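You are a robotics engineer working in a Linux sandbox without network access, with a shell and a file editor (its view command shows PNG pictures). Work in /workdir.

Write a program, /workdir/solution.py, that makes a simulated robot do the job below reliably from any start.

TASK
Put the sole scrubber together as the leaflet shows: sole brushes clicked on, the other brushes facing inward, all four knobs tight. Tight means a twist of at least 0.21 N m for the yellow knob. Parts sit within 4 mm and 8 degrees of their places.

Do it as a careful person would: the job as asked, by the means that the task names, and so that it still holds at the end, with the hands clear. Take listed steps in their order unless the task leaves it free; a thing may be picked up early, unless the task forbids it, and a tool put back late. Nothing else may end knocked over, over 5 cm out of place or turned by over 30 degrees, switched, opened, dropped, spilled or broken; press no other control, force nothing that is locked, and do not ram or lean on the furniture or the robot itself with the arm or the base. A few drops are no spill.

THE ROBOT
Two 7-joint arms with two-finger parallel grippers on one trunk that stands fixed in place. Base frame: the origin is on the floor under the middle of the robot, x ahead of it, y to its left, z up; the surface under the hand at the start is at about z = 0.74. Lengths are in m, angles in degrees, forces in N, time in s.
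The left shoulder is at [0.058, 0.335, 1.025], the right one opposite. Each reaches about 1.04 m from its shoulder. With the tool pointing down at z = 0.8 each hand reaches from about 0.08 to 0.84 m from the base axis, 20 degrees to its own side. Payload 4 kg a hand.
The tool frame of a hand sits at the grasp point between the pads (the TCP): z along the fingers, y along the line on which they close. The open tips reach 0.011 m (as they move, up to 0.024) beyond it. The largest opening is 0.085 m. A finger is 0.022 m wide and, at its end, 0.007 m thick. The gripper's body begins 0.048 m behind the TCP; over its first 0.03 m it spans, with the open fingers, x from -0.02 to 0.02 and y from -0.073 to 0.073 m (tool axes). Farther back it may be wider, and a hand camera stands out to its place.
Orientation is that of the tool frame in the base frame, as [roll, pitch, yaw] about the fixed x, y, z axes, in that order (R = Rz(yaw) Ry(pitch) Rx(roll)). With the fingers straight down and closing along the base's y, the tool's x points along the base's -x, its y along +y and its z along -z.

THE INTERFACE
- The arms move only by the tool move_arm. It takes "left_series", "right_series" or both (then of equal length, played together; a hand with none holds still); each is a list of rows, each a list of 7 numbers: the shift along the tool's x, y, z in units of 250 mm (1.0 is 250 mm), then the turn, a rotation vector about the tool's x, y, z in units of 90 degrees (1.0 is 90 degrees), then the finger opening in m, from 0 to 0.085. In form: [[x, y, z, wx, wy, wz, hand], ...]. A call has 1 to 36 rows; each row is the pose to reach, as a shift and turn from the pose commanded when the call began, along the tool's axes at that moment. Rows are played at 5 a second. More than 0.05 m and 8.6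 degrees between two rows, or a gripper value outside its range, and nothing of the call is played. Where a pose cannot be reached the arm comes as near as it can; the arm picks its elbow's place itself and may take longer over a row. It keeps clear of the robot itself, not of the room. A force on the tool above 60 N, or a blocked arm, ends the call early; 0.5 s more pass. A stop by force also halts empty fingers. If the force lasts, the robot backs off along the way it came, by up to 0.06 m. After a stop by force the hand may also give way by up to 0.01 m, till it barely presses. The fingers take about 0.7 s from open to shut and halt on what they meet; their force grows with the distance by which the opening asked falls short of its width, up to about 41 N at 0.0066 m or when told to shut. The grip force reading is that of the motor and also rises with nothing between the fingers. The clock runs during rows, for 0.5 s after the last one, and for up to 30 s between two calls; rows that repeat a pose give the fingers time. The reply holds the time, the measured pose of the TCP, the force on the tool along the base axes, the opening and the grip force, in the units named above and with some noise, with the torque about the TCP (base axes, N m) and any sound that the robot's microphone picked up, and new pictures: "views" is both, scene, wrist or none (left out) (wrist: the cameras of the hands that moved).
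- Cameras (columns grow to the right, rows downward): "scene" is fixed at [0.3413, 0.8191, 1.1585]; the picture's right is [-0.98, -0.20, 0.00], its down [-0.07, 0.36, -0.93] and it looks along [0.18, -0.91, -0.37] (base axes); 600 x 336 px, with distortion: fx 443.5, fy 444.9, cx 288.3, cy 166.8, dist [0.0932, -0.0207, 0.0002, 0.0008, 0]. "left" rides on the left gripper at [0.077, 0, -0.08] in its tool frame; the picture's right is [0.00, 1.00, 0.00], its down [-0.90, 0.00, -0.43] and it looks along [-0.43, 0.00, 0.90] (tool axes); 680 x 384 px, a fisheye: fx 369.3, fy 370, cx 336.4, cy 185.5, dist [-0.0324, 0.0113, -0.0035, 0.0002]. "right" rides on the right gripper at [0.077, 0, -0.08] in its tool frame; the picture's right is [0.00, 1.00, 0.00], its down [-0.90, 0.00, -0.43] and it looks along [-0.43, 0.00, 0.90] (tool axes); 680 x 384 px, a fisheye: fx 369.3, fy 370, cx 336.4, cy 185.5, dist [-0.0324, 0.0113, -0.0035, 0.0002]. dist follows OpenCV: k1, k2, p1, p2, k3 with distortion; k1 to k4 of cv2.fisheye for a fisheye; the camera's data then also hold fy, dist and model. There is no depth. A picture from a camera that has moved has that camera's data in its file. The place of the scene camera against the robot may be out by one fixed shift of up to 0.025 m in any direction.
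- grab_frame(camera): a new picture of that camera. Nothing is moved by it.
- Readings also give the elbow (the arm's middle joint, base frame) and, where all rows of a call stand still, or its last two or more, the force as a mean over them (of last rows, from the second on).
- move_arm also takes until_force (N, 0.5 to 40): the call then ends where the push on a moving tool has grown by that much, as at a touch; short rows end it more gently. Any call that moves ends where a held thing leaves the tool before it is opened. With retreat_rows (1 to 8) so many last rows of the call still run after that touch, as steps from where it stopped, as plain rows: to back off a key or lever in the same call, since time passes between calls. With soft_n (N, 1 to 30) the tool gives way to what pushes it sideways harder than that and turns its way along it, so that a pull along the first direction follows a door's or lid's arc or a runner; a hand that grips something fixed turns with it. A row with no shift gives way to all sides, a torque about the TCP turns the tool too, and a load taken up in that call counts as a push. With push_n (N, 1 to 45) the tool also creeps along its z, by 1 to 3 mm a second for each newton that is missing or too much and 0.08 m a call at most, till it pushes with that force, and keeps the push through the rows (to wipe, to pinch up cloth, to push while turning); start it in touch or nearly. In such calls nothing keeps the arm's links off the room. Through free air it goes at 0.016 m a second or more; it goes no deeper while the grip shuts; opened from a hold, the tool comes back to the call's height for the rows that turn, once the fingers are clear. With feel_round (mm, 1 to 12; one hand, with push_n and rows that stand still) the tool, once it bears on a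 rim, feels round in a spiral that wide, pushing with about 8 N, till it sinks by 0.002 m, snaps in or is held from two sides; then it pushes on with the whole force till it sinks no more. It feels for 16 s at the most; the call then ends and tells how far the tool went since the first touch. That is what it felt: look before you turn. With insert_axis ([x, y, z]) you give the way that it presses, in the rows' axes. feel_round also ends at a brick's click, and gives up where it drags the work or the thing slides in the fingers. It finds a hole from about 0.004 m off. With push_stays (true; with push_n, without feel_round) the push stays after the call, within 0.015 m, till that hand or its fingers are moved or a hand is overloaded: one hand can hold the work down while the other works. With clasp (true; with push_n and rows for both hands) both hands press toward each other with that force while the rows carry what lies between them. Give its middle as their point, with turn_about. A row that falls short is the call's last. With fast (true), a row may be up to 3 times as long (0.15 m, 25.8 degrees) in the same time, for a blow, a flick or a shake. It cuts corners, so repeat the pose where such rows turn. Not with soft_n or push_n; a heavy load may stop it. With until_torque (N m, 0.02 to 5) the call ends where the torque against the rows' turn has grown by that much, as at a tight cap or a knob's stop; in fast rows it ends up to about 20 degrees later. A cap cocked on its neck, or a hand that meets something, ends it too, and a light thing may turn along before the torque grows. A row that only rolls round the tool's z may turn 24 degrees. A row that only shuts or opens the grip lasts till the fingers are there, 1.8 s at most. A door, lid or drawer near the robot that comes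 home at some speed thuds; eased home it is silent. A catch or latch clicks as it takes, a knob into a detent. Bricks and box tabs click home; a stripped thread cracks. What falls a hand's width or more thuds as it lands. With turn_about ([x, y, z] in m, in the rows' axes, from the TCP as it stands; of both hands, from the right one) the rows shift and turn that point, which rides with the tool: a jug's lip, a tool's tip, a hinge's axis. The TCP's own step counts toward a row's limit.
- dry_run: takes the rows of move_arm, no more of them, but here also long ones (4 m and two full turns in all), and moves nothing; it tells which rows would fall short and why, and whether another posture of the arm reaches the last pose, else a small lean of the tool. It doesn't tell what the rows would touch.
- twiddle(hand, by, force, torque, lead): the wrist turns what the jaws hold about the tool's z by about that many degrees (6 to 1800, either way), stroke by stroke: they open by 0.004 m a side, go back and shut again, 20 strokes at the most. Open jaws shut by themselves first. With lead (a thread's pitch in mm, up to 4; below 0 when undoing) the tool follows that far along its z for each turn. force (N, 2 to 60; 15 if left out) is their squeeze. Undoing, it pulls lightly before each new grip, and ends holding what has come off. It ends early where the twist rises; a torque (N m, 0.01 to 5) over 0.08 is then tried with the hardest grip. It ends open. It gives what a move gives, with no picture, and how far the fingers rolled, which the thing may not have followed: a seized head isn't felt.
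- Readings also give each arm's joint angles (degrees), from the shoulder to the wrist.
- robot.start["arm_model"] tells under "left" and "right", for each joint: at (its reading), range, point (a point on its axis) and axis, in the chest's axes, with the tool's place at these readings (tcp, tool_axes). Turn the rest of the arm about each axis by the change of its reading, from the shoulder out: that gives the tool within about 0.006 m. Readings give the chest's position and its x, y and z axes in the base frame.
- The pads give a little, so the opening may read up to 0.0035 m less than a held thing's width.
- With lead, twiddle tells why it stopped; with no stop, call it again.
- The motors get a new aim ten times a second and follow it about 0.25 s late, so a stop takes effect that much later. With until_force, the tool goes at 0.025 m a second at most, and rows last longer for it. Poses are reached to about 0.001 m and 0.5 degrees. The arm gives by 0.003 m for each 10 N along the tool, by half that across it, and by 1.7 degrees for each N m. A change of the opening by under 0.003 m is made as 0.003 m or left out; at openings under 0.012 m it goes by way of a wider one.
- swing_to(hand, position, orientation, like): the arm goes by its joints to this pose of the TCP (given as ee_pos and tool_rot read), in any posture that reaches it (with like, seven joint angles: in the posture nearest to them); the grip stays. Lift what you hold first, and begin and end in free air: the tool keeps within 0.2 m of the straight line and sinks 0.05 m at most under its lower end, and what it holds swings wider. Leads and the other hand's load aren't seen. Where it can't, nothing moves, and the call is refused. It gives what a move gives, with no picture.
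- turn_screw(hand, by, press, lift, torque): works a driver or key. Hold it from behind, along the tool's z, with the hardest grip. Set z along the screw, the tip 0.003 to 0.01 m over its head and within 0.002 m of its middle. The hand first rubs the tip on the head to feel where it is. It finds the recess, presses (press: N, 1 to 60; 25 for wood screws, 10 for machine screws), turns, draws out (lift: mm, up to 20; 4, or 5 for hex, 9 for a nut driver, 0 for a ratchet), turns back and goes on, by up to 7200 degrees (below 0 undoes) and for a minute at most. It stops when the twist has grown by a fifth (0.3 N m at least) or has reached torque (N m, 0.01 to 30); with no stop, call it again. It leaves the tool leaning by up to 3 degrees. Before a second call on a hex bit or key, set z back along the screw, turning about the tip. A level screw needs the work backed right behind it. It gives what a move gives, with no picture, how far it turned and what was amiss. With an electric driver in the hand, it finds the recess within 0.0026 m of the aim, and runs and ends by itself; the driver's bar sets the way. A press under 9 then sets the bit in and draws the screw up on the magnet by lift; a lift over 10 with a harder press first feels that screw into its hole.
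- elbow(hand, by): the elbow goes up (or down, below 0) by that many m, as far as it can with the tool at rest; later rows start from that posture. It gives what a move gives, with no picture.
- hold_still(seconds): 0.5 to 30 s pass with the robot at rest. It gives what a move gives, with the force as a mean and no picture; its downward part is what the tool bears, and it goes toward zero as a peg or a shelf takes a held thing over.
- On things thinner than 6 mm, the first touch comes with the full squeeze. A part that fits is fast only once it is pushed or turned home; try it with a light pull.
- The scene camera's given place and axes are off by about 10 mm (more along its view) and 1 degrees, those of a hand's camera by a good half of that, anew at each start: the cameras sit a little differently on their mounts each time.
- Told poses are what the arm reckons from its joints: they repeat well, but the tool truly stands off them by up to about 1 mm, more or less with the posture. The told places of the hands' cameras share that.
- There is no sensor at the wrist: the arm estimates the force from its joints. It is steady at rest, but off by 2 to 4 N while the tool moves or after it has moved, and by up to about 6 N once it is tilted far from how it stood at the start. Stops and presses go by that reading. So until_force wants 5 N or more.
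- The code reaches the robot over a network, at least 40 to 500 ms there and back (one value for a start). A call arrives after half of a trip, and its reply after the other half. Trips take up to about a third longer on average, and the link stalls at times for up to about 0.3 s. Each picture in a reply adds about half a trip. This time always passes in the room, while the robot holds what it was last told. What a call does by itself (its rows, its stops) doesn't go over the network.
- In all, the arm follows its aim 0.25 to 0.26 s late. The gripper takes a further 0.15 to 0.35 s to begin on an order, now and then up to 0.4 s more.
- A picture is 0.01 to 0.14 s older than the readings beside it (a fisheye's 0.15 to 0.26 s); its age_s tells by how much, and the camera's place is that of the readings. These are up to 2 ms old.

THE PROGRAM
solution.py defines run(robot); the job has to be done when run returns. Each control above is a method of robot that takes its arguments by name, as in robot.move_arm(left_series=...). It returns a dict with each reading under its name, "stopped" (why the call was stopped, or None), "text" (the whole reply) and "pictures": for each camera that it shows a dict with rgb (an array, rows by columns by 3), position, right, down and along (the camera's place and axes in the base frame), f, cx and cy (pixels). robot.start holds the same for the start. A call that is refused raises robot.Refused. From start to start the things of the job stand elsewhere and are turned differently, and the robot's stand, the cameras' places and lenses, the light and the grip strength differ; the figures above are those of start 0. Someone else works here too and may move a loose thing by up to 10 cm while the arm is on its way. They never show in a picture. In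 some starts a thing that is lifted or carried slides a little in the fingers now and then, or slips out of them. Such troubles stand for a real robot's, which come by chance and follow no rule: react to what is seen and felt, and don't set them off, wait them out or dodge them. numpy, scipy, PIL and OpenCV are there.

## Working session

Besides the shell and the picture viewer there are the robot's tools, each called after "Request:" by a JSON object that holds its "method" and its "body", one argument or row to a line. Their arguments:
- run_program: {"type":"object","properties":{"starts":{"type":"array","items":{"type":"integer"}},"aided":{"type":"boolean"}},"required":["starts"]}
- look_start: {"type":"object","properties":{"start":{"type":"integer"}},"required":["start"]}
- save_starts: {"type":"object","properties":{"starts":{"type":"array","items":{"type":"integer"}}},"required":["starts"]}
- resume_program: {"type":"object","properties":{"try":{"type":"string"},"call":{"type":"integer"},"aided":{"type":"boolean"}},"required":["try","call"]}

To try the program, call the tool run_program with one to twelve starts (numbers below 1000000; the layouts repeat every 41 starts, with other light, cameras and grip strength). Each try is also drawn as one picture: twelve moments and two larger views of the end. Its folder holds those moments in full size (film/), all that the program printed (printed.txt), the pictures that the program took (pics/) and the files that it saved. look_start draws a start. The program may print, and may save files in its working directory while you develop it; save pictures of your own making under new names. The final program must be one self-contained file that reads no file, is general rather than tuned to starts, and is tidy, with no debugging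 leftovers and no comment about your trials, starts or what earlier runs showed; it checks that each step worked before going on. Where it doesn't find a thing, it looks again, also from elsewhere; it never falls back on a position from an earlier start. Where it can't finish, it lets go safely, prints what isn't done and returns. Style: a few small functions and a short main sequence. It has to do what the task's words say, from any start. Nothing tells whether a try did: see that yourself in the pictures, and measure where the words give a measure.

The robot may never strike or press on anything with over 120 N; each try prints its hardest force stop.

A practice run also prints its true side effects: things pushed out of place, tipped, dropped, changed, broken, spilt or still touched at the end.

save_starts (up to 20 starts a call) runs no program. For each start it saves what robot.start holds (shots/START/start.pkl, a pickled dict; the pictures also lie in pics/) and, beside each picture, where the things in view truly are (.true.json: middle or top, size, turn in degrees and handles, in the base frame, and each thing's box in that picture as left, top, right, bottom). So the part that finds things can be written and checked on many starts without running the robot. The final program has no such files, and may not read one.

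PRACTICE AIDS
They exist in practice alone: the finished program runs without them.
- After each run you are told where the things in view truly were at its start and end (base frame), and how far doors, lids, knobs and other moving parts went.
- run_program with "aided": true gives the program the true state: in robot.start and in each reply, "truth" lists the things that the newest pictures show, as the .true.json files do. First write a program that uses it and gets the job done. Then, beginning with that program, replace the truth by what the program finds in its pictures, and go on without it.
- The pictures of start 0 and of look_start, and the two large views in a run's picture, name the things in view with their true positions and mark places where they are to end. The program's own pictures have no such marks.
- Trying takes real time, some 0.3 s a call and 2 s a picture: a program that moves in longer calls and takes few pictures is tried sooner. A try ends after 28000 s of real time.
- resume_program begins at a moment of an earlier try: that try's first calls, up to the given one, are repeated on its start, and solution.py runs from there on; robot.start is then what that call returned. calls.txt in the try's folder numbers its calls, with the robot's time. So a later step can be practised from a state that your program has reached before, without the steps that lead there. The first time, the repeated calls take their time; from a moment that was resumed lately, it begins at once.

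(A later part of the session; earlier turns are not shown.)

```bash
cd /workdir && cat src/g_job.py
```

```text
# ---------------------------------------------------------------- handling

def approach(bench, arm, part, grip):
    """Brings the open fingers close before a grip on a part, correcting the part's pose by sight."""
    arm.spread(grip.opening)
    overview = bench.look_from(arm, backed(part.frame @ grip.frame, 0.055))
    bench.check(part, [overview])
    arm.move(arm.above(backed(part.frame @ grip.frame, 0.055), HOVER))
    arm.move(backed(part.frame @ grip.frame, 0.055))
    bench.check(part, [overview, arm.look()], (8, 5, 3))
    arm.move(backed(part.frame @ grip.frame, 0.04))


def straddle(arm, toe, grip):
    """Gets the fingers over the toe brush's whole length: one pushes its foot while the other comes down past its head."""
    def stage(push, lean, height):
        tool = turned(shifted(grip.frame, Y * 0.004), -X, lean, Y * (TOE_BACK - 0.005))
        return toe.frame @ shifted(tool, (0, height, push))

    arm.move(stage(-0.005, 10, 0.015))
    require(not arm.feel(stage(-0.005, 10, 0)), 'a finger landed on something by the toe brush')
    arm.move(stage(0.003, 10, 0), 0.002)
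    arm.follow([stage(0.003 * (1 + share), 10 * (1 - share), 0) for share in np.linspace(0.05, 1, 20)], until_force=15)
    arm.feel(stage(0.006, 0, -0.004), 15)


def pick(bench, part, way):
    arm, grip, part.frame = way.arm, way.grip, way.frame
    bench.loose.remove(part)
    approach(bench, arm, part, grip)
    if grip.width == WIDEST:
        straddle(arm, part, grip)
    else:
        arm.reach_for(part, grip)
    arm.grasp(part, grip)
    arm.rise()


def check_in_hand(bench, arm, view):
    """Notes it if the held part has slid or pivoted between the pads."""
    part, (x, y, z) = arm.part, arm.tool[:3, :3].T
    seen, slides = Part(part.kind, part.frame), np.c_[np.r_[x, 0 * x], np.r_[z, 0 * z], np.r_[0 * y, y]]
    if part.kind != SLEEVE:
        correct(seen, [view], bench.things, (40, 30, 20, 12, 7, 4, 3), slides[:, :3 if part.kind == TOE else 1])
    if norm(seen.middle - part.middle) > 0.002 or turn_between(seen.frame, part.frame) > 3:
        part.frame, arm.hold = seen.frame, inv(arm.tool) @ seen.frame


def take_over(taker, giver, grip):
    """Closes in on the part in the other hand, correcting its place by sight, and grips it."""
    part, views = giver.part, []
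    for distance, reaches in ((0.11, (20, 14, 9, 5, 3)), (0.055, (14, 9, 5, 3)), (0.04, (8, 5, 3))):
        views.append(taker.look())
        correct(part, views, [giver.gripper()], reaches, SHIFTS)
        taker.move(backed(part.frame @ grip.frame, distance))
    taker.reach_for(part, grip)
    taker.grasp(part, grip)


def hand_over(bench, giver, put):
    """Passes the held part to the other arm in mid-air."""
    taker, grip = put.arm, put.grip
    frame = meeting(giver, inv(giver.hold), taker, grip.frame)[1]
    require(frame is not None, f'the hands cannot meet on the {giver.part.kind}')
    beside = shifted(backed(frame @ grip.frame, 0.13), Y * taker.sign * 0.1)
    check_in_hand(bench, giver, bench.look_from(giver, frame @ inv(giver.hold)))
    taker.spread(grip.opening)
    taker.swing(beside)
    try:
        take_over(taker, giver, grip)
    except Trouble:
        taker.move(backed(taker.tool, 0.05))
        taker.move(beside)
        raise
    giver.let_go(0.014)
    giver.move(backed(giver.tool, 0.05), 0.005)
    giver.move(shifted(backed(giver.tool, 0.05), Y * giver.sign * 0.1))


def put_down(bench, place, way):
    """Lowers the held part onto a place till it rests there, and lets go."""
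    arm = way.arm
    goal = way.frame @ inv(arm.hold)
    bench.send(arm, goal)
    arm.move(arm.above(goal, HOVER))
    arm.move(shifted(goal, UP * 0.04))
    arm.feel(shifted(goal, -UP * 0.012))
    landed = gap(arm.tool, goal) < 0.01
    arm.let_go(0.012)
    arm.move(backed(arm.tool, 0.03), 0.01)
    arm.rise()
    require(landed, f'the {place.kind} did not come down as it should')
    bench.loose.append(place)


def relocate(bench, part, base):
    """Takes a part to a place where it is handy and keeps clear of the scrubber, with its base at that pose."""
    picks = sorted(pick_ways(bench.arms, part, bench.things), key=lambda way: way.cost)
    place, best = removal(bench, part.kind, picks, base)
    pick(bench, part, best.pick)
    put_down(bench, place, best.put)
    if toppled(place):
        take_stock(bench)


def base_grips(bench, shift):
    """Grips to draw the base by: on the middle stud of its near end or, once that is covered, on the brush there."""
    if bench.filled:
        return [grip._replace(frame=LEAFLET[0].frame @ grip.frame) for grip in pinches(CREAM, 0)]
    stud = min(np.array(STUDS) / 1000, key=lambda stud: carry(bench.base.frame, (*stud, 0))[0])
    frames = [pose((*stud, 0.0395), down(yaw)) for yaw in (0, 90, 180, 270)]
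    return [Grip(frame, 0.008, 0.03, 3 - 3 * abs((bench.base.frame @ frame)[:3, 1] @ unit(shift)), 'mount')
            for frame in frames]


def drag_base(bench, shift):
    base, handle = bench.base, Part(BASE, bench.base.frame)
    way = cheapest(ways(bench.arms, handle, base_grips(bench, shift), bench.things))
    require(way, 'the base cannot be gripped')
    arm, grip = way.arm, way.grip
    approach(bench, arm, base, grip)
    arm.reach_for(base, grip)
    arm.grasp(handle, grip)
    start, arm.part = arm.tool, None
    arm.feel(shifted(start, shift), 38)
    arm.feel(shifted(start, shift + unit(shift) * 0.004), 38)
    base.frame = shifted(base.frame, (arm.tool - start)[:3, 3] * (1, 1, 0))
    arm.let_go(0.02)
    arm.rise()
    bench.check(base, [arm.look()], (30, 20, 12, 7, 4, 3))


def bring_base_near(bench):
    """The knobs can only be turned from straight above, so a base that stands too far off is drawn nearer."""
    for _ in range(12):
        if within_reach(bench.arms, bench.base):
            return
        shift = base_shift(bench)
        ahead = ahead_of(bench.base, shift, bench.loose)
        if ahead:
            relocate(bench, first_to_move(bench, ahead), Part(BASE, shifted(bench.base.frame, shift)))
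        else:
            drag_base(bench, shift)
    raise Trouble('the base is still out of reach')


# ---------------------------------------------------------------- assembling

def on_post(arm):
    """Whether the held part is caught from both sides, as it is on a post; it ends midway between them."""
    start, across, stops = arm.tool, unit(arm.tool[:3, 0] * (1, 1, 0)), []
    for side in (0.005, -0.005):
        if not arm.feel(shifted(start, across * side), stride=0.001):
            break
        stops.append(arm.tool[:3, 3])
    arm.move(pose(np.mean(stops, 0), start[:3, :3]) if len(stops) == 2 else start, 0.002)
    return len(stops) == 2


def click_on(arm, goal):
    """Presses the held sole brush onto its studs, feeling round for them if need be; tells whether it clicked."""
    arm.heard = ''
    for options in ({}, {'feel_round': 5}, {}):
        arm.feel(lowered(arm.tool, goal))
        arm.press(30, **options)
        if 'snap' in arm.heard:
            return True
    return False


def lowered(tool, goal):
    """The pose straight below the tool, a little deeper than the goal."""
    return shifted(tool, UP * (goal[2, 3] - 0.007 - tool[2, 3]))


def slide_on(arm, goal):
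    """Lowers the held part onto its posts or into its slot, feeling round where it catches; tells whether it is home."""
    for round_trips_left in (2, 1, 0):
        touched = arm.feel(lowered(arm.tool, goal))
        if touched and arm.tool[2, 3] - goal[2, 3] < 0.011 and (arm.part.kind not in (KNOB, SLEEVE) or on_post(arm)):
            return turn_between(arm.tool, goal) < 5
        if not (touched and round_trips_left and arm.press(8, feel_round=5)):
            return False


def tighten(arm):
    """Runs the knob in the fingers down its thread till the twist is well over what counts as tight."""
    start, arm.part = arm.tool[:3, 3], None
    for turns in range(1, 11):
        arm.heard = ''
        stopped = arm.call('twiddle', hand=arm.side, by=360, force=15, torque=0.45, lead=LEAD * 1000)
        arm.opening = arm.width
        if 'torque asked for' in stopped:
            return turns
        require('thud' not in arm.heard, 'a knob came off its post')
        arm.feel(pose(start - UP * LEAD * min(turns, 5), down(heading(arm.tool))), stride=0.002)
    raise Trouble('a knob does not get tight')


def finish_step(bench, seat, arm):
    """Lets go of a part in its seat; a knob is tightened first, and the toe brush is looked at afterwards."""
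    if seat.kind == KNOB:
        tighten(arm)
    else:
        arm.let_go()
    if seat.kind == TOE:
        arm.move(backed(arm.tool, 0.06), 0.01)
        seen = bench.seated(seat)
        fit([seen], [arm.look()], bench.things, (20, 14, 9, 5, 3), freedom=ANY_WAY)
        require(seen.match > 0.45 and turn_between(seen.frame, bench.seated(seat).frame) < 7, 'the toe brush sits askew')
    bench.filled.append(seat)
    bench.begun = None
    arm.rise()


def mount(bench, seat, way):
    """Takes the held part to its seat, lines it up by sight and puts it in."""
    arm, place, felt = way.arm, inv(bench.base.frame) @ way.frame, np.zeros(3)

    def goal(height=0.0):
        return shifted(bench.base.frame @ place @ inv(arm.hold), felt + UP * height)

    overview = bench.look_from(arm, goal())
    bench.check(bench.base, [overview])
    bench.begun = seat
    arm.move(arm.above(goal(), HOVER))
    for _ in range(3):
        arm.move(goal(seat.slide + 0.014))
        view = arm.look()
        check_in_hand(bench, arm, view)
        bench.check(bench.base, [overview, view], (8, 5, 3))
        arm.move(goal(seat.slide + 0.01))
        if (click_on if seat.kind in (CREAM, BLACK) else slide_on)(arm, goal()):
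            return finish_step(bench, seat, arm)
        if seat.kind == TOE and arm.tool[2, 3] < goal(seat.slide - 0.004)[2, 3]:
            felt += goal()[:3, 1] * (inv(goal()) @ arm.tool)[1, 3]
        arm.move(shifted(arm.tool, UP * (goal(seat.slide + 0.014) - arm.tool)[2, 3]), 0.01)
    raise Trouble(f'the {seat.kind} does not go into its place')


def resume_step(bench):
    """A part that has gone missing by its seat may be in it: it is felt for there, and its step is finished."""
    seat, bench.begun = bench.begun, None
    way = seat and bench.missing(seat.kind) and cheapest(seat_ways(bench.arms, seat, bench.base, bench.things))
    if way:
        arm, part, tool = way.arm, Part(seat.kind, way.frame), way.frame @ way.grip.frame
        arm.spread(way.grip.opening)
        bench.send(arm, tool)
        arm.move(arm.above(tool, HOVER + 0.02))
        arm.reach_for(part, way.grip)
        arm.grasp(part, way.grip)
        bench.begun = seat
        if seat.kind in (KNOB, SLEEVE):
            finish_step(bench, seat, arm)
        else:
            mount(bench, seat, way)


def fill_next_seat(bench):
    """Does the leaflet's next step, after moving what hinders it."""
    for _ in range(6):
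        best, part, seat = choose(bench) or (None, None, bench.unfilled[0])
        hindrance = in_the_way(bench, part, seat)
        if best and not hindrance:
            pick(bench, part, best.pick)
            if best.put.arm is not best.pick.arm:
                hand_over(bench, best.pick.arm, best.put)
            return mount(bench, seat, best.put)
        wanted = [hindrance] if hindrance else [part for part in bench.loose if part.kind == seat.kind]
        relocate(bench, first_to_move(bench, wanted), bench.base)
    raise Trouble(f'there is no way to bring a {seat.kind} to its place')


def free_hands(bench):
    """Takes the hands up, and puts down whatever they hold."""
    for arm in bench.arms:
        if arm.squeezing and not arm.part:
            arm.let_go(0.012)
        arm.rise()
    for arm in bench.arms:
        if arm.part:
            held = Way(0, arm, arm.grip._replace(frame=inv(arm.hold)), None)
            place, best = removal(bench, arm.part.kind, [held], bench.base)
            put_down(bench, place, best.put)


def assemble(bench):
    free_hands(bench)
    take_stock(bench)
    resume_step(bench)
    bring_base_near(bench)
    while bench.unfilled:
        fill_next_seat(bench)


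def clear_off(bench):
    free_hands(bench)
    for arm in bench.arms:
        arm.park()


def persist(robot, bench, work, attempts):
    """Does some work, and begins it anew from where things stand whenever a step does not work out."""
    for _ in range(attempts):
        try:
            return work(bench)
        except (Trouble, robot.Refused) as trouble:
            print(trouble)


def run(robot):
    bench = Bench(robot)
    persist(robot, bench, assemble, ATTEMPTS)
    persist(robot, bench, clear_off, 3)
    print('Not done: ' + ', '.join(seat.kind for seat in bench.unfilled) if bench.unfilled else 'The scrubber is together.')
```

```bash
cd /workdir && cat src/c_vision.py
```

```text
# ---------------------------------------------------------------- seeing

class Lens:
    """What is learnt about a hand camera: how it sits on its mount, and its colour cast."""

    def __init__(self):
        self.offset, self.white = np.zeros(6), None


class View:
    """One picture of a hand camera, as maps of how much each pixel shows each colour."""

    def __init__(self, picture, lens, gripper):
        self.picture, self.lens = picture, lens
        self.told = np.array([picture['right'], picture['down'], picture['along']], float).T
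        self.free = np.ones(picture['rgb'].shape[:2], np.float32)
        for solid in gripper.solids[:7]:
            shadow = self.pixels(carry(gripper.frame, solid.skin))
            cv2.fillConvexPoly(self.free, cv2.convexHull(shadow.astype(np.int32)), 0)
        self.free = cv2.erode(self.free, np.ones((5, 5) if lens.offset.any() else (25, 25)))
        self.colours = self.sort_colours()

    @property
    def centre(self):
        return self.picture['position'] + self.told @ self.lens.offset[:3]

    @property
    def axes(self):
        return self.told @ cv2.Rodrigues(self.lens.offset[3:])[0]

    def pixels(self, points):
        local, picture = (points - self.centre) @ self.axes, self.picture
        radius = np.hypot(local[..., 0], local[..., 1]) + 1e-9
        angle = np.minimum(np.arctan2(radius, local[..., 2]), 1.5)
        scale = angle * np.polyval([*picture['dist'][::-1], 1], angle * angle) / radius
        return local[..., :2] * scale[..., None] * (picture['f'], picture['fy']) + (picture['cx'], picture['cy'])

    def table_colour(self, logs):
        pixels = self.pixels(plane((0.42, -0.3), (0.8, 0.24), 0.005, TABLE))
        seen = read(logs, pixels)[read(self.free, pixels) == 1]
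        return np.median(seen[seen.min(1) >= np.percentile(seen.min(1), 60)], 0)

    def sort_colours(self):
        logs = np.log(cv2.GaussianBlur(self.picture['rgb'].astype(np.float32) + 10, (0, 0), 0.7))
        if self.lens.white is None:
            self.lens.white = self.table_colour(logs)
        logs -= self.lens.white
        light, red, blue = logs.mean(2), logs[..., 0] - logs[..., 1], logs[..., 2] - logs[..., 1]
        tint = np.hypot(red, blue)
        pale, hole = ramp(tint, 0.22, 0.12) * ramp(light, -0.5, -0.2), dark_spots(np.exp(light))
        rim = 1 - cv2.dilate(hole, np.ones((3, 3)))
        ground = cv2.morphologyEx(blur(light, 1), cv2.MORPH_OPEN, cv2.getStructuringElement(cv2.MORPH_ELLIPSE, (45, 45)))
        return {
            'green': ramp(-red, 0.06, 0.24) * ramp(-blue, -0.02, 0.06),
            'yellow': ramp(-blue, 0.1, 0.65) * ramp(cv2.erode(blue, np.ones((5, 5))), -0.5, -0.6),
            'wood': ramp(-blue, 0.08, 0.26) * ramp(red, 0.02, 0.12) * ramp(red, 0.5, 0.38) * ramp(blue, -0.68, -0.55),
            'red': ramp(red + blue, 0.08, 0.35) * ramp(red, 0.08, 0.25),
            'blue': ramp(blue, 0.14, 0.34) * ramp(light, -0.3, -0.6),
            'black': ramp(np.exp(light), 0.6, 0.3) * ramp(tint, 0.22, 0.12),
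            'cream': ramp(blur(red - blue, 1), 0.04, 0.12) * ramp(tint, 0.32, 0.24) * ramp(light, 0.15, 0.0),
            'bore': hole * ramp(blur(pale * rim, 2) / (blur(rim, 2) + 1e-6), 0.3, 0.6),
            'shine': ramp(light - ground, 0.08, 0.28) * ramp(light, -0.15, 0.05) * ramp(tint, 0.16, 0.1),
            'rough': ramp(blur(np.abs(light - blur(light, 1.5)), 1.5), 0.015, 0.045),
            'hole': hole,
            'pale': pale,
        }


def read(image, pixels):
    return cv2.remap(image, pixels.astype(np.float32), None, cv2.INTER_LINEAR)


def blur(image, sigma):
    return cv2.GaussianBlur(image, (0, 0), sigma)


def plane(low, high, cell, height):
    """A level grid of points; rows run along x, columns along y."""
    axes = [np.arange(low[i], high[i], cell) for i in (0, 1)]
    return np.stack(np.meshgrid(*axes, height, indexing='ij'), -1)[:, :, 0]


def dark_spots(grey):
    """How much each pixel belongs to a small round patch that is darker than what surrounds it."""
    spots = np.zeros_like(grey)
    for size in (17, 45):
        dark = ramp(grey / cv2.morphologyEx(grey, cv2.MORPH_CLOSE, np.ones((size, size))), 0.85, 0.5)
        _, labels, boxes, _ = cv2.connectedComponentsWithStats((dark > 0.5).astype(np.uint8))
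        longest = boxes[:, 2:4].max(1)
        compact = (longest < size) & (boxes[:, 4] > 0.3 * longest ** 2)
        spots = np.maximum(spots, dark * cv2.dilate(compact[labels].astype(np.uint8), np.ones((5, 5))))
    return spots


def hidden(eye, points, part, solid, others):
    """Which points of a solid other solids hide from the eye, or merge with by having its colour."""
    blocks = [(other, block) for other in {part, *others} for block in other.solids
              if not block.facing and not (other is part and (block is solid or not block.colour))]
    if not blocks:
        return np.zeros(len(points), bool)
    axes = np.array([other.frame[:3, :3] for other, _ in blocks])
    middles = np.array([carry(other.frame, block.middle) for other, block in blocks])
    halves = np.array([block.half * (1 if len(block.corners) == 8 else (0.85, 0.85, 1)) for _, block in blocks]) - 3e-4
    start, rays = (eye - middles)[:, None] @ axes, (points - eye) @ axes + 1e-9
    near, far = (-halves[:, None] - start) / rays, (halves[:, None] - start) / rays
    enter, leave = np.minimum(near, far).max(2), np.maximum(near, far).min(2)
    alike = np.array([[block.colour == solid.colour] for _, block in blocks])
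    return ((enter < leave) & (leave > 0) & ((enter < 0.995) | alike)).any(0)


def outline(view, part, solid, others):
    """Points of the solid's outline that the view shows, with their pixels and outward directions."""
    corners = carry(part.frame, solid.corners)
    local = (corners - view.centre) @ view.axes
    if local[:, 2].min() < 0.01 or (solid.facing and unit(view.centre - corners[0]) @ part.frame[:3, 2] * solid.facing < 0.3):
        return [], [], []
    hull = corners[cv2.convexHull((local[:, :2] / local[:, 2:]).astype(np.float32), returnPoints=False).ravel()]
    sides = np.roll(hull, -1, 0) - hull
    counts = np.ceil(norm(sides, axis=1) / 0.004 + 1e-6).astype(int)
    along = np.repeat(sides, counts, 0)
    points = np.repeat(hull, counts, 0) + along * np.concatenate([(np.arange(n) + 0.5) / n for n in counts])[:, None]
    pixels = view.pixels(points)
    outward = (view.pixels(points + along * 0.01) - pixels)[:, ::-1] * (1, -1)
    outward /= norm(outward, axis=1)[:, None] + 1e-9
    shown = read(view.free, pixels[:, None] + outward[:, None] * [[-3], [3]]).min(1) == 1
    if shown.any():
        shown[shown] = ~hidden(view.centre, points[shown], part, solid, others)
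    return points[shown], pixels[shown], outward[shown]


def edge_misses(view, part, others, reach):
    """Outline points, their outward directions, and how many pixels farther out the colour really ends."""
    found = [(np.zeros((0, 3)), np.zeros((0, 2)), np.zeros(0))]
    steps = np.arange(-reach - 2, reach + 2.25, 0.5)
    places = steps[4:-4] + 0.25
    for solid in part.solids:
        points, pixels, outward = outline(view, part, solid, others) if solid.colour else ([], [], [])
        if len(points):
            soft = 2.5 if solid.colour == 'shine' else 1
            total = np.cumsum(read(view.colours[solid.colour], pixels[:, None] + outward[:, None] * steps[:, None] * soft), 1)
            drop = (2 * total[:, 4:-4] - total[:, :-8] - total[:, 8:]) / 4
            best = np.argmax(drop - 0.2 * np.abs(places) / reach, 1)
            near = np.maximum(drop, 0) ** 4 * (np.abs(places - places[best, None]) < 1.6) + 1e-12
            misses = (near * places).sum(1) / near.sum(1) + 0.5
            found.append((points, outward / soft, np.where(drop.max(1) > 0.35, misses, np.nan)))
    return [np.concatenate(column) for column in zip(*found)]


def fit(parts, views, others=(), reaches=(10, 7, 4, 3), lens=None, freedom=ON_TABLE):
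    """Moves the parts, and the lens if one is given, till their outlines lie on the edges in the views."""
    ends = 6 + freedom.shape[1] * np.arange(len(parts) + 1)
    stiffness = np.diag([1e5] * 3 + [100] * 3)
    for reach in reaches:
        normal, pull = np.zeros((ends[-1], ends[-1])), np.zeros(ends[-1])
        normal[:6, :6] = stiffness / 10
        for part, first, last in zip(parts, ends, ends[1:]):
            normal[first:last, first:last] = freedom.T @ stiffness @ freedom
            middle, part.hits, part.shown = part.middle, 0, 0
            for view in views:
                points, outward, misses = edge_misses(view, part, others, reach)
                part.hits += np.sum(np.abs(misses) < max(2, 0.4 / norm(view.centre - middle)))
                part.shown += len(misses)
                points, outward, misses = (column[np.isfinite(misses)] for column in (points, outward, misses))
                nudged = view.pixels(points + np.eye(3)[:, None] * 1e-4) - view.pixels(points)
                slope = (nudged * outward).sum(2).T / 1e-4
                rows = np.zeros((len(points), ends[-1]))
                rows[:, first:last] = np.c_[slope, np.cross(points - middle, slope)] @ freedom
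                if lens:
                    rows[:, :6] = -np.c_[slope @ view.told, np.cross(points - view.centre, slope) @ view.axes]
                weighted = rows.T / (1 + (misses / (reach / 3)) ** 2)
                normal += weighted @ rows
                pull += weighted @ misses
        step = np.linalg.solve(normal, pull)
        for part, first, last in zip(parts, ends, ends[1:]):
            twist = freedom @ step[first:last]
            part.frame = shifted(turned(part.frame, twist[3:], np.degrees(norm(twist[3:])), part.middle), twist[:3])
        if lens:
            lens.offset = lens.offset + step[:6]


def correct(part, views, others, reaches, freedom=ON_TABLE):
    """Fits a part to the views, but keeps its old pose and says so if the newest view speaks against the fit."""
    before = part.frame
    fit([part], views, others, reaches, freedom=freedom)
    fit([part], views[-1:], others, (3,), freedom=NO_WAY)
    if part.match < 0.45 or part.shown < 8:
        part.frame = before
    return part.match >= 0.45 or part.shown < 8


def top_map(views, colour, grid):
    """How much of a colour the views show at the points of a grid; views from above count most."""
    total = weights = 0
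    for view in views:
        pixels, rays = view.pixels(grid), view.centre - grid
        weight = (read(view.free, pixels) == 1) * (rays[..., 2] / norm(rays, axis=2)) ** 4
        total, weights = total + weight * read(view.colours[colour], pixels), weights + weight
    return (total / (weights + 1e-6)).astype(np.float32)


def paint(image, points, corner, cell):
    """Marks the convex area that the points span on a map seen from above."""
    cells = np.round((points[:, :2] - corner)[:, ::-1] / cell * 16).astype(np.int32)
    return cv2.fillConvexPoly(image, cv2.convexHull(cells), 1, shift=4)


def stencil(part, colour, cell):
    """Weights for a top map: plus on the part's solids of that colour, minus on a band round them."""
    size = int(np.abs(part.corners[:, :2]).max() / cell) + 6
    inside = np.zeros((2 * size + 1, 2 * size + 1), np.uint8)
    for solid in part.solids:
        if solid.colour == colour:
            paint(inside, carry(part.frame, solid.corners), -size * cell, cell)
    band = cv2.dilate(inside, np.ones((9, 9))) - cv2.dilate(inside, np.ones((3, 3)))
    return (inside / inside.sum() - band / band.sum()).astype(np.float32)


def islands(top, longest):
    """A top map without the patches that are longer than so many cells."""
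    _, labels, boxes, _ = cv2.connectedComponentsWithStats((top > 0.55).astype(np.uint8))
    return top * cv2.dilate((boxes[:, 2:4].max(1) < longest)[labels].astype(np.uint8), np.ones((3, 3)))


def sightings(kind, rest, views, low=LOW, high=HIGH):
    """Rough poses of parts of a kind that rest like that between two corners of the bench, the likeliest first."""
    cell = {BASE: 0.005, SLEEVE: 0.0015}.get(kind, 0.0025)
    model = resting(kind, rest.turn)
    telling = [model.solids[number] for number in rest.telling]
    grid = plane(low, high, cell, carry(model.frame, telling[-1].middle)[2])
    maps = {solid.colour: top_map(views, solid.colour, grid) for solid in telling}
    if 'shine' in maps:
        maps['shine'] = islands(maps['shine'], 0.052 / cell)
    period = PERIOD.get(kind, 360) if abs(rest.turn[2, 2]) > 0.99 else 180 if kind == SLEEVE else 360
    yaws = np.arange(0, period, 30 if period == 30 else 10)
    scores = np.array([np.min([cv2.filter2D(top, -1, stencil(resting(kind, rot(UP, yaw) @ rest.turn), colour, cell),
                                            borderType=cv2.BORDER_CONSTANT) for colour, top in maps.items()], 0)
                       for yaw in yaws])
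    while scores.max() > (0.45 if 'shine' in maps else 0.15):
        turn, row, column = np.unravel_index(scores.argmax(), scores.shape)
        yield resting(kind, rot(UP, yaws[turn]) @ rest.turn, grid[row, column])
        alike = np.abs((yaws - yaws[turn] + 180) % 360 - 180) < (55 if period == 360 else 361)
        room = int(0.02 / cell)
        scores[alike, max(row - room, 0):row + room + 1, max(column - room, 0):column + room + 1] = 0


def bristle_colour(brush, views):
    """How far the views have their colour where a brush's bristles should show; that tells its head from its foot."""
    bristles, seen = brush.solids[1], [np.zeros(20)]
    points = carry(brush.frame, bristles.skin)
    for view in views:
        pixels = view.pixels(points)[None]
        shown = (read(view.free, pixels)[0] == 1) & ~hidden(view.centre, points, brush, bristles, [])
        seen.append(read(view.colours[bristles.colour], pixels)[0, shown])
    return np.concatenate(seen).mean()


def grain(sole, views):
    """From -1 to 1, how far the views are rough on a sole brush's bristles and smooth on its plate."""
    scores = []
    for solid, sign in zip(sole.solids, (-1, 1)):
        spine = carry(sole.frame, solid.middle + Y * np.linspace(-0.06, 0.06, 25)[:, None])
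        if spine[12, 2] > sole.middle[2] - 0.004:
            scores.append(sign * (2 * top_map(views, 'rough', spine[None] + UP * 0.008).mean() - 1))
    return np.mean(scores)


def propped(part):
    """Whether a part leans or lies on something, instead of resting on the table."""
    nearest = max(rest.turn[2] @ part.frame[2, :3] for rest in RESTS[part.kind])
    return nearest < np.cos(np.radians(7)) or part.corners[:, 2].min() > TABLE + 0.007


def merit(part, views):
    """How well a fitted part explains the views."""
    score = (part.hits - 70 * propped(part)) / (part.shown + 10)
    if part.solids is FALLEN_SLEEVE:
        return score - 0.12
    if part.kind in (TOE, SIDE):
        return score * (1 + bristle_colour(part, views))
    if part.kind in (CREAM, BLACK):
        return score + 0.3 * (grain(part, views) if toppled(part) else min(grain(part, views), 0) + 0.5)
    return score


def likeliest(tried, views, known):
    """The best of some fitted parts; if none fits well, they are also tried leaning or lying on something."""
    ranked = sorted(tried, key=lambda part: -merit(part, views))
    loosened = [Part(part.kind, part.frame) for part in ranked[:10] if ranked[0].match < 0.8]
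    for part in loosened:
        fit([part], views, known, (20, 14, 10, 7, 4, 3, 3), freedom=ANY_WAY)
    loosened = [part for part in loosened if propped(part) and part.corners[:, 2].min() > TABLE - 0.005]
    return max(ranked[:1] + loosened, key=lambda part: merit(part, views), default=None)


def find(kind, count, views, known, rests, low=LOW, high=HIGH):
    """Up to so many parts of a kind, in any of these rests, that the views show besides the known ones."""
    def new(part):
        alike = [other for other in known + found if MODELS[other.kind][0].colour == MODELS[kind][0].colour]
        return all(other.distance(part.middle) > 0.004 for other in alike)

    tried, found = [], []
    for rest in rests if count else []:
        fresh = filter(new, islice(sightings(kind, rest, views, low, high), 80))
        tried += islice(fresh, count + 4 if kind != TOE and abs(rest.turn[2, 2]) > 0.99 else 4 * count + 4)
    while len(found) < count:
        for part in tried:
            if not found or norm(part.middle - found[-1].middle) < 0.1:
                fit([part], views, known + found)
        best = likeliest(list(filter(new, tried)), views, known + found)
        if not best or not new(best) or merit(best, views) < 0.5:
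            break
        found.append(best)
        tried = list(filter(new, tried))
    return found


def calibrate(lens, views, rough):
    """Learns how a lens sits from its views of the base, and returns the base; each quarter turn is tried."""
    trials = []
    for turn in (0, 90, 180, 270):
        base, lens.offset = Part(BASE, rough.frame @ pose(turn=rot(UP, turn))), np.zeros(6)
        fit([base], views, reaches=(24, 14))
        fit([base], views, reaches=(20, 14, 10, 7, 4, 3), lens=lens)
        trials.append((base, lens.offset))
    base, lens.offset = max(trials, key=lambda trial: trial[0].match)
    return base
```

```bash
cd /workdir && cat src/e_plan.py src/f_bench.py; cat dev/debug.py
```

```text
# ---------------------------------------------------------------- planning

Way = namedtuple('Way', 'cost arm grip frame')      # an arm has a grip on a part that is at a frame
Route = namedtuple('Route', 'cost pick put')


def cheapest(choices):
    return min((choice for choice in choices if choice and choice[0] < np.inf), key=lambda choice: choice[0], default=None)


def without(things, *parts):
    return [thing for thing in things if thing not in parts]


def points_near(place, things):
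    """Points on the things that a hand at that place could meet."""
    points = np.vstack([np.zeros((0, 3))] + [thing.skin for thing in things])
    return points[(norm(points - place, axis=1) < 0.22) & (points[:, 2] > TABLE + 0.002)]


def crowding(tool, opening, points):
    """A cost that grows as a hand that comes to a pose nears the points, and is infinite if it meets them or the table."""
    gripper = hand(tool, opening)
    if gripper.corners[:, 2].min() < TABLE:
        return np.inf
    room = min(gripper.distance(points), 0.02)
    if room > 0.0005 and tilt(tool) < 175:
        room = min(room, hand(backed(tool, 0.055), opening).distance(points))
    return 0.008 / (room + 0.004) if room > 0.0005 else np.inf


def ways(arms, part, grips, things):
    """The easiest way for each arm and grip to hold a part among the things, and to lift it clear."""
    points, frames = points_near(part.middle, without(things, part)), twins(part.kind, part.frame)
    rise = UP * (HOVER - part.corners[:, 2].min())
    for grip, arm in product(grips, arms):
        tools = [(frame @ grip.frame, frame) for frame in frames if tilt(frame @ grip.frame) > STEEPEST]
        strains = [(arm.strain(shifted(tool, rise)), tool, frame) for tool, frame in tools]
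        best = Way(np.inf, arm, grip, None)
        for strain, tool, frame in sorted(strains, key=lambda entry: entry[0]):
            if grip.cost + strain + 0.5 < best.cost and arm.strain(tool) < np.inf:
                best = cheapest([best, Way(grip.cost + strain + crowding(tool, grip.opening, points), arm, grip, frame)]) or best
        if best.cost < np.inf:
            yield best


def seat_ways(arms, seat, base, things):
    """The ways to put a part into its seat; a knob has to be held from straight above."""
    grips = [grip for grip in pinches(seat.kind, 0) if seat.kind != KNOB or tilt(grip.frame) > 179]
    return ways(arms, Part(seat.kind, base.frame @ seat.frame), grips, things)


def pick_ways(arms, part, things):
    return ways(arms, part, grips_on(part), things)


def same_hand(picks, puts):
    """The cheapest route by one arm with one grip."""
    return cheapest(Route(pick.cost + put.cost, pick, put) for pick, put in product(picks, puts)
                    if pick.arm is put.arm and pick.grip is put.grip)


def meeting(giver, given, taker, taken):
    """The cost and the pose of a part in mid-air where one arm can take it from the other by these grips."""
    first, second = given[:3, 2], taken[:3, 2]
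    across, below = unit(first - second), unit(first + second)
    choices = []
    for yaw, lean, x in product((0, 20, -20), (0, 20, 40), (0.5, 0.56)):
        turn = rot(UP, yaw) @ rot(Y, -lean) @ np.c_[-Y * giver.sign, -UP, X * giver.sign]
        frame = pose((x, 0, 0.99), turn @ np.c_[across, below, np.cross(across, below)].T)
        cost = giver.strain(frame @ given) + taker.strain(frame @ taken) + taker.strain(backed(frame @ taken, 0.13))
        choices.append((cost, frame))
    return cheapest(choices) or (np.inf, None)


def two_hands(picks, puts):
    """The cheapest route with a pick by one arm and a put by the other, with room for both hands on the part."""
    best = Route(np.inf, None, None)
    for pick, put in sorted(product(picks, puts), key=lambda pair: pair[0].cost + pair[1].cost):
        given, taken, cost = pick.grip, put.grip, pick.cost + put.cost
        if pick.arm is not put.arm and cost + 2 < best.cost and -0.9 < given.frame[:3, 2] @ taken.frame[:3, 2] < 0.6:
            room = hand(taken.frame, taken.opening).distance(hand(given.frame, given.opening).skin)
            if room > 0.006:
                cost += 0.02 / room + meeting(pick.arm, given.frame, put.arm, taken.frame)[0]
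                best = cheapest([best, Route(cost, pick, put)]) or best
    return cheapest([best])


def route(picks, puts):
    """The cheapest route by one hand or, for a brush that has toppled, by two."""
    return same_hand(picks, puts) or two_hands([pick for pick in picks if pick.grip.use == 'pass'], puts)


def free_places(area, kind, turn, things, margin):
    """Parts of a kind on bare spots between two corners of the bench, those before the robot's middle first."""
    for spot in sorted(plane(*area, 0.02, TABLE).reshape(-1, 3), key=lambda spot: norm(spot[:2] - (0.5, 0))):
        points = points_near(spot, things)
        if norm(points[:, :2] - spot[:2], axis=1).min(initial=1) > margin + 0.012:
            for yaw in range(0, PERIOD.get(kind, 360) if turn is UPRIGHT else 360, 30):
                part = resting(kind, rot(UP, yaw) @ turn, spot)
                if np.all(np.abs(part.corners[:, :2] - np.clip(part.corners[:, :2], *area)) < 0.015):
                    if part.distance(points) > margin:
                        yield part


def handy(arms, part, things, puts):
    """Whether a part can be mounted from where it lies or, if it is a small one that has toppled, be stood up."""
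    picks = list(pick_ways(arms, part, things))
    if part.kind in (KNOB, SLEEVE) and toppled(part):
        return any(tilt(pick.grip.frame) > STEEPEST for pick in picks)
    return bool(route(picks, puts))


def removal(bench, kind, picks, base):
    """A bare place and a route to it by one of the picks; it keeps clear of the scrubber with its base at that pose."""
    seats, things = [seat for seat in bench.unfilled if seat.kind == kind], [*bench.things, base]
    finished = things + [Part(seat.kind, base.frame @ seat.frame) for seat in bench.unfilled]
    earlier = [base] + [Part(seat.kind, base.frame @ seat.frame) for seat in takewhile(lambda seat: seat.kind != kind, LEAFLET)]
    puts = [way for seat in seats for way in seat_ways(bench.arms, seat, base, earlier)]
    for (margin, choosy), rest in product(((0.022, True), (0.012, True), (0.012, False)), RESTS[kind]):
        frames = twins(kind, pose(turn=rest.turn))
        fitting = [pick for pick in picks if any(tilt(frame @ pick.grip.frame) > STEEPEST for frame in frames)][:8]
        for place in islice(free_places(bench.area, kind, rest.turn, finished, margin), 150 if fitting else 0):
            best = cheapest(same_hand([pick], ways([pick.arm], place, [pick.grip], things)) for pick in fitting)
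            if best and (not choosy or handy(bench.arms, place, finished, puts)):
                return place, best
    raise Trouble(f'there is no room to put the {kind} down')


def within_reach(arms, base):
    """Whether the arms can get at the seats that are hardest to reach, with the base at that pose."""
    return all(any(seat_ways(arms, seat, base, [])) for seat in reversed(LEAFLET) if seat.kind in (KNOB, TOE))


def ahead_of(base, shift, things):
    """The things that the base would come too near if it were shifted so."""
    moved = Part(BASE, shifted(base.frame, shift))
    return [thing for thing in things if moved.distance(thing.skin) < min(0.012, base.distance(thing.skin) - 0.002)]


def base_shift(bench):
    """A shift of the base that brings all its seats well within reach, short and with little in its way."""
    def bother(shift):
        weights = [{KNOB: 0.03, SLEEVE: 0.03}.get(part.kind, 0.08) for part in ahead_of(bench.base, shift, bench.loose)]
        return norm(shift * (1, 1.5, 1)) + sum(weights)

    shifts = [np.array([x, y, 0]) / 100 for x in range(-12, 0) for y in range(-6, 7)]
    for shift in sorted(shifts, key=bother):
        if not ahead_of(bench.base, shift, bench.holders):
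            if within_reach(bench.arms, Part(BASE, shifted(bench.base.frame, shift + X * 0.008))):
                return shift
    raise Trouble('the base cannot be brought within reach')


def choose(bench):
    """The cheapest route of a part into one of the seats that come next in the leaflet, with that part and seat."""
    kind, things, choices = bench.unfilled[0].kind, bench.things, []
    picks = {part: list(pick_ways(bench.arms, part, things)) for part in bench.loose if part.kind == kind}
    require(picks, f'a {kind} is not in sight')
    for seat in (seat for seat in bench.unfilled if seat.kind == kind):
        puts = list(seat_ways(bench.arms, seat, bench.base, things))
        choices += [(route(found, puts), part, seat) for part, found in picks.items()]
    return min((choice for choice in choices if choice[0]), key=lambda choice: choice[0].cost, default=None)


def in_the_way(bench, part, seat):
    """Another part that lies in the seat, or that could no longer be gripped with the seat filled."""
    things, filled = without(bench.things, part), bench.seated(seat)
    for other in without(bench.loose, part):
        room = filled.distance(other.skin)
        if room < 0.15 and any(pick_ways(bench.arms, other, things)):
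            if room < 0.003 or not any(pick_ways(bench.arms, other, things + [filled])):
                return other


def first_to_move(bench, parts):
    """One of these parts that can be gripped or, if all are hemmed in, a neighbour that keeps the fingers off."""
    def free(part, *gone):
        return any(pick_ways(bench.arms, part, without(bench.things, *gone)))

    for count, part in product((0, 1, 2), parts):
        neighbours = sorted(without(bench.loose, part), key=lambda other: part.distance(other.skin))[:4]
        for gone in combinations(neighbours, count):
            if free(part, *gone):
                for other in filter(free, gone or [part]):
                    return other
    raise Trouble(f'the {parts[0].kind} cannot be gripped where it is')


# ---------------------------------------------------------------- the bench

# Where the left hand takes its pictures of the bench (x, y, z, yaw, pitch); the right hand mirrors it.
OVERVIEWS = [(0.47, 0.25, 1.06, 0, 25), (0.66, 0.25, 1.06, 0, 25), (0.62, 0.04, 1.0, -90, 20), (0.56, 0, 1.02, 75, 10)]
CLOSE_UPS = [(0.42, 0.08, 0.97, 0, 25), (0.44, 0.36, 0.97, 0, 25), (0.66, 0.38, 0.97, 0, 25), (0.64, 0.1, 0.97, 0, 25)]


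class Bench:
    """The arms, and what is known of the things before them."""

    def __init__(self, robot):
        self.arms = [Arm(robot, 'left'), Arm(robot, 'right')]
        self.base = self.area = None      # area: two corners of the patch on which the parts lay
        self.holders, self.loose, self.filled = [], [], []
        self.begun = None      # the seat to which a part was brought without the step being finished

    @property
    def unfilled(self):
        return [seat for seat in LEAFLET if not any(seat is other for other in self.filled)]

    @property
    def things(self):
        return [self.base, *self.holders, *self.loose, *map(self.seated, self.filled)]

    def missing(self, kind):
        return sum(seat.kind == kind for seat in self.unfilled) - sum(part.kind == kind for part in self.loose)

    def seated(self, seat):
        return Part(seat.kind, self.base.frame @ seat.frame)

    def other(self, arm):
        return self.arms[arm is self.arms[0]]

    def send(self, arm, tool):
        """Takes one arm high above a pose, with the other out of its way."""
        self.other(arm).park()
        arm.travel(tool)

    def look_from(self, arm, tool):
        self.send(arm, tool)
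        return arm.look()

    def check(self, part, views, reaches=(14, 9, 5, 3)):
        """Fits a part to new views, in which it has to be about where it was thought to be."""
        require(correct(part, views, self.things, reaches) or toppled(part), f'the {part.kind} is not where it was')


def survey(bench, stations):
    for arm in bench.arms:
        arm.spread(WIDEST)
    return [bench.look_from(arm, pose((x, y * arm.sign, z), down(yaw * arm.sign, pitch)))
            for arm in bench.arms for x, y, z, yaw, pitch in stations]


def locate_base(bench, views):
    rough = next(sightings(BASE, RESTS[BASE][0], views), None)
    require(rough, 'the base is not in sight')
    if bench.area is None:
        for arm in bench.arms:
            bench.base = calibrate(arm.lens, [view for view in views if view.lens is arm.lens], rough)
    else:
        quarters = [rough.frame @ pose(turn=rot(UP, turn)) for turn in (0, 90, 180, 270)]
        turn = min(quarters, key=lambda frame: turn_between(frame, bench.base.frame))
        trials = [Part(BASE, frame) for frame in (bench.base.frame, turn)]
        for bench.base in trials:
            fit([bench.base], views, bench.things, (24, 14, 9, 5, 3))
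        bench.base = max(trials, key=lambda base: base.match)
    require(bench.base.match > 0.45, 'the base is not in full sight')


def locate_parts(bench, views, thorough):
    """Finds the parts that are still loose and tells whether all are there; only a thorough search minds every rest."""
    bench.loose = []
    locate_base(bench, views)
    for kind in (SIDE, TOE, KNOB, BLACK, CREAM, SLEEVE):
        rests = RESTS[kind] if thorough or kind == TOE else RESTS[kind][:1]
        bench.loose += find(kind, bench.missing(kind), views, bench.things, rests)
    if not bench.holders:
        standing = [Part(HOLDER, shifted(part.frame, UP * (TABLE - part.frame[2, 3])))
                    for part in bench.loose if part.kind == TOE and tilt(part.frame) < 12]
        bench.holders = standing or find(HOLDER, 1, views, bench.things, RESTS[HOLDER])
    return len(bench.loose) == len(bench.unfilled)


def refine(bench, views):
    """Sharpens the lenses on the parts with clean edges, and then all poses."""
    crisp = [bench.base] + [part for part in bench.loose if part.kind in (KNOB, SLEEVE, SIDE) and tilt(part.frame) < 1]
    for arm in bench.arms if bench.area is None else []:
        fit(crisp, [view for view in views if view.lens is arm.lens], bench.things, (4, 3), arm.lens)
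    fit([bench.base, *bench.loose], views, bench.things, (4, 3))


def study_toe_brush(bench, views):
    """A toe brush that lies on its bristles hides them from above, so it is looked at from both sides."""
    for toe in [part for part in bench.loose if part.kind == TOE and tilt(part.frame) > 12]:
        for arm in bench.arms:
            turns = [rot(UP, arm.sign * bearing) for bearing in (90, 70, 110, 50, 130)]
            tools = [pose(toe.middle + turn @ (0.24, 0, 0.2), turn @ down(0, -20)) for turn in turns]
            views = views + [bench.look_from(arm, tool) for tool in [tool for tool in tools if arm.strain(tool) < 0.7][:1]]
        bench.loose.remove(toe)
        bench.loose += find(TOE, 1, views, bench.things, RESTS[TOE], toe.middle[:2] - 0.1, toe.middle[:2] + 0.1) or [toe]


def take_stock(bench):
    """Looks the bench over; from nearer as well if a part is missing, or if it is not the first time."""
    views = survey(bench, OVERVIEWS)
    if bench.area is not None or not locate_parts(bench, views, thorough=False):
        views += survey(bench, CLOSE_UPS)
        locate_parts(bench, views, thorough=True)
    refine(bench, views)
    study_toe_brush(bench, views)
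    if bench.area is None:
        middles = np.array([thing.middle[:2] for thing in bench.things])
        bench.area = np.maximum(middles.min(0), (0, -0.36)), np.minimum(middles.max(0) + (0.03, 0.02), (0.73, 0.36))



# ---- dev only
import pickle, time, traceback
LOG=[None]; TRUTH=[[]]; NOW=[0]; STOP=[None]; QUICK=[False]; PICS=[]; B=[None]
def log(*a):
    if LOG[0] is None: LOG[0]=open('log.txt','w')
    print('%6.0f'%NOW[0],*a,file=LOG[0],flush=True)
class Spy:
    def __init__(s,r): s.r=r; s.start=r.start; s.Refused=r.Refused; s.n=0
    def __getattr__(s,name):
        def f(**k):
            s.n+=1
            try: r=getattr(s.r,name)(**k)
            except s.Refused as e: log('REFUSED',name,str(e)[:80]); raise
            if r.get('truth'): TRUTH[0]=r['truth']
            NOW[0]=r.get('time_s',NOW[0])
            if name!='grab_frame':
                side=k.get('hand') or ('left' if 'left_series' in k else 'right')
                extra=[l[:160] for l in r['text'].split('\n') if not l.startswith(('stop','time_s','left_','right_','chest','left joints','right joints'))]
                opts={a:b for a,b in k.items() if a in('until_force','push_n','feel_round','by')}
                log('   #%d'%s.n,name[:5],side[0],opts or '',np.round(r[side+'_ee_pos'],4).tolist(),[round(a) for a in r[side+'_tool_rot']],'w',r[side+'_grip_width'],'F',[round(a) for a in r[side+'_contact_force']],(r['stopped'] or '')[:110],extra or '')
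            else:
                PICS.append(dict(r['pictures'][k['camera']],side=k['camera'],truth=r.get('truth'),n=s.n))
                log('   #%d look %s pic%d'%(s.n,k['camera'][0],len(PICS)-1))
            return r
        return f
def wrap(name,after=None):
    g=globals()[name]
    def f(*a,**k):
        log(name,*[getattr(x,'kind',None) or getattr(x,'side','') for x in a if hasattr(x,'kind') or hasattr(x,'side')])
        r=g(*a,**k)
        if after: after(*a)
        if STOP[0] and STOP[0](name,B[0]): raise KeyboardInterrupt
        return r
    globals()[name]=f
def alltruth():
    T=[]
    for p in PICS[::-1][:8]:
        for t in p['truth'] or []:
            if kind_of(t['name']) and not any(o['name']==t['name'] and np.linalg.norm(np.array(o['centre'])-t['centre'])<.012 for o in T): T.append(t)
    return T
wrap('take_stock',lambda b:log('STOCK',*['\n        %s %s %s'%(p.kind,p.middle.round(3),err(p,alltruth())) for p in [b.base]+b.holders+b.loose],*['\n        ODD %s %s yaw %s tilt %s'%(t['name'],t['centre'],t['yaw'],t['tilt']) for t in alltruth() if t['tilt']>8]))
_cih=check_in_hand
def check_in_hand(b,arm,v):
    h=arm.hold; n=err(arm.part,TRUTH[0]); _cih(b,arm,v)
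    log('INHAND before',n,'TAKEN' if arm.hold is not h else '')
for n in 'pick straddle hand_over put_down relocate drag_base click_on slide_on mount fill_next_seat free_hands finish_step'.split(): wrap(n)
_tighten=tighten
def tighten(arm):
    if not QUICK[0]: n=_tighten(arm); log('TIGHT',n); return n
    arm.part=None; arm.call('twiddle',hand=arm.side,by=120,force=15,torque=.45,lead=1.25); arm.opening=arm.width; return 6
_correct=correct
def correct(part,*a,**k):
    before=part.frame.copy(); r=_correct(part,*a,**k)
    log('CHECK',part.kind,'moved %.1f'%(gap(before,part.frame)*1000),err(part,TRUTH[0]),'' if r else 'AGAINST'); return r
_on_post=on_post
def on_post(arm):
    r=_on_post(arm); log('ON_POST' if r else 'OFF_POST'); return r
_look=Arm.look
def look(s):
    v=_look(s); PICS[-1].update(tool=s.tool,width=s.width,offset=s.lens.offset.copy(),white=s.lens.white,things=[(p.kind,p.frame.copy()) for p in B[0].things] if B[0].base else []); return v
Arm.look=look
_init=Bench.__init__
def init(s,r): _init(s,r); B[0]=s
Bench.__init__=init
_T=Trouble.__init__
def tinit(s,m):
    _T(s,m); log('TROUBLE',m)
Trouble.__init__=tinit
SKIP=[False]
_choose=choose
def choose(b):
    while SKIP[0] and len(b.unfilled)>1 and not any(p.kind==b.unfilled[0].kind for p in b.loose):
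        log('SKIP',b.unfilled[0].kind); b.filled.append(b.unfilled[0])
    r=_choose(b)
    if r: log('CHOSE',r[1].kind,r[1].middle.round(3),*['%s p%.0f'%(w.arm.side,180-tilt(w.frame@w.grip.frame)) for w in r[0][1:]],'cost %.1f'%r[0].cost)
    return r
_run=run
def run(robot):
    np.set_printoptions(precision=4,suppress=True,linewidth=200)
    try: _run(Spy(robot))
    except KeyboardInterrupt: print('dev stop')
    except Exception: log(traceback.format_exc()); print(traceback.format_exc()[-400:])
    finally:
        for p in PICS: p['rgb']=cv2.imencode('.png',p['rgb'])[1] if False else None
        if B[0] and B[0].base: log('END',*['\n        FIN %s %s'%(p.kind,err(p,alltruth())) for p in []])
        pickle.dump(PICS,open('pics.pkl','wb'))
```

```bash
cd /workdir && ls runs | tr '\n' ' '; echo; grep -n "def \|TOE" dev/src_v1/*job*.py dev/src_v1/e_*.py 2>/dev/null | head -80; ls dev/src_v1; cat dev/lg.sh dev/sum.sh
```

```text
002_start1 004_start0 005_start0 006_start0 007_start21 008_start21 009_start21 010_start21 011_start29 012_start29 013_start10 014_start29 015_start29 016_start29 018_start3 019_start1 019_start13 019_start14 019_start19 019_start23 019_start41 019_start5 019_start57 019_start7 019_start9 020_start0 021_start0 021_start21 022_start0 023_start0 023_start21 024_start1 024_start10 024_start11 024_start13 024_start14 024_start24 024_start29 024_start3 024_start5 024_start9 025_start29 026_start29 027_start12 027_start16 027_start2 027_start8 028_start23 028_start7 
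dev/src_v1/g_job.py:3:def approach(bench, arm, part, grip, views, besides=()):
dev/src_v1/g_job.py:11:def straddle(arm, toe, grip):
dev/src_v1/g_job.py:13:    def stage(push, lean, height):
dev/src_v1/g_job.py:14:        tool = turned(shifted(grip.frame, Y * 0.004), -X, lean, Y * (TOE_BACK - 0.005))
dev/src_v1/g_job.py:24:def pick(bench, part, way):
dev/src_v1/g_job.py:37:def check_in_hand(bench, arm, view):
dev/src_v1/g_job.py:42:        seen.freedom = np.c_[np.r_[x, 0 * x], np.r_[z, 0 * z], np.r_[0 * y, y]][:, :3 if part.kind == TOE else 1]
dev/src_v1/g_job.py:49:def hand_over(bench, giver, put):
dev/src_v1/g_job.py:75:def free_places(bench, kind, turn, things):
dev/src_v1/g_job.py:88:def set_aside(bench, arm, base):
dev/src_v1/g_job.py:112:def relocate(bench, part, base):
dev/src_v1/g_job.py:119:def drag_base(bench, shift):
dev/src_v1/g_job.py:139:def bring_base_near(bench):
dev/src_v1/g_job.py:155:def insert(arm, kind, goal):
dev/src_v1/g_job.py:157:    def home():
dev/src_v1/g_job.py:170:def tighten(arm):
dev/src_v1/g_job.py:181:def mount(bench, seat, way):
dev/src_v1/g_job.py:185:    def goal(height=0.0):
dev/src_v1/g_job.py:211:def choose(bench):
dev/src_v1/g_job.py:226:def fill_next_seat(bench):
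dev/src_v1/g_job.py:236:    if not put and part.kind == TOE:
dev/src_v1/g_job.py:247:def free_hands(bench):
dev/src_v1/g_job.py:261:def run(robot):
dev/src_v1/e_plan.py:6:def cheapest(choices):
dev/src_v1/e_plan.py:10:def points_near(place, things):
dev/src_v1/e_plan.py:16:def crowding(gripper, points):
dev/src_v1/e_plan.py:22:def ways(arms, part, grips, things):
dev/src_v1/e_plan.py:38:def seat_ways(arms, seat, base, things, grips=None):
dev/src_v1/e_plan.py:44:def pick_ways(arms, part, things):
dev/src_v1/e_plan.py:48:def same_hand(picks, puts):
dev/src_v1/e_plan.py:55:def meeting(giver, given, taker, taken):
dev/src_v1/e_plan.py:68:def two_hands(picks, puts):
dev/src_v1/e_plan.py:81:def route(picks, puts):
dev/src_v1/e_plan.py:86:def within_reach(arms, base):
dev/src_v1/e_plan.py:88:    return all(any(seat_ways(arms, seat, base, [])) for seat in reversed(LEAFLET) if seat.kind in (KNOB, TOE))
dev/src_v1/e_plan.py:91:def base_shift(arms, base, fixtures):
a_head.py
b_parts.py
c_vision.py
d_arm.py
e_plan.py
f_bench.py
g_job.py
#!/bin/bash
# lg.sh RUN [width]: log without looks, shortened
cat /workdir/runs/$1*/log.txt | grep -v " look " | sed -e 's/stopped in row \([0-9]*\) (\(left\|right\) hand): the force on the tool changed[^[]*/TOUCH\1/' -e 's/; the commanded pose is now the measured one//' -e "s/{'until_force': \([0-9]*\)}/uf\1/" -e 's/  */ /g' -e 's/move_ //' | cut -c1-${2:-170}
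#!/bin/bash
# sum.sh RUNPREFIX : short story of each try
for d in /workdir/runs/$1*; do echo "== $(basename $d) $(tail -2 $d/log.txt | grep -o '^ *[0-9]*' | tail -1) s, tight: $(grep TIGHT $d/log.txt | awk '{printf "%s ",$3}')"; grep -E "TROUBLE|ODD|SKIP|Error|REFUSED|^ *[0-9]+ (relocate|drag_base|hand_over)|thud|crack|AGAINST|OFF_POST" $d/log.txt | sed -e 's/; the commanded pose.*measured one//' -e 's/  */ /g' -e 's/#[0-9]* move_.*heard/heard/' | cut -c1-${2:-120}; done
```

```bash
cd /workdir && grep -h "INHAND\|mount" runs/0*/log.txt | grep -i -A0 "toe" | head -60 | cut -c1-170
```

```text
   257 mount toe brush
--
   316 mount toe brush
--
   428 mount toe brush
--
   521 mount toe brush
--
   362 mount toe brush
--
   586 mount toe brush
--
   342 mount toe brush
--
   707 mount toe brush
--
   315 mount toe brush
--
   686 mount toe brush
--
   576 mount toe brush
--
   398 mount toe brush
--
   900 mount toe brush
--
   315 mount toe brush
--
   536 mount toe brush
```

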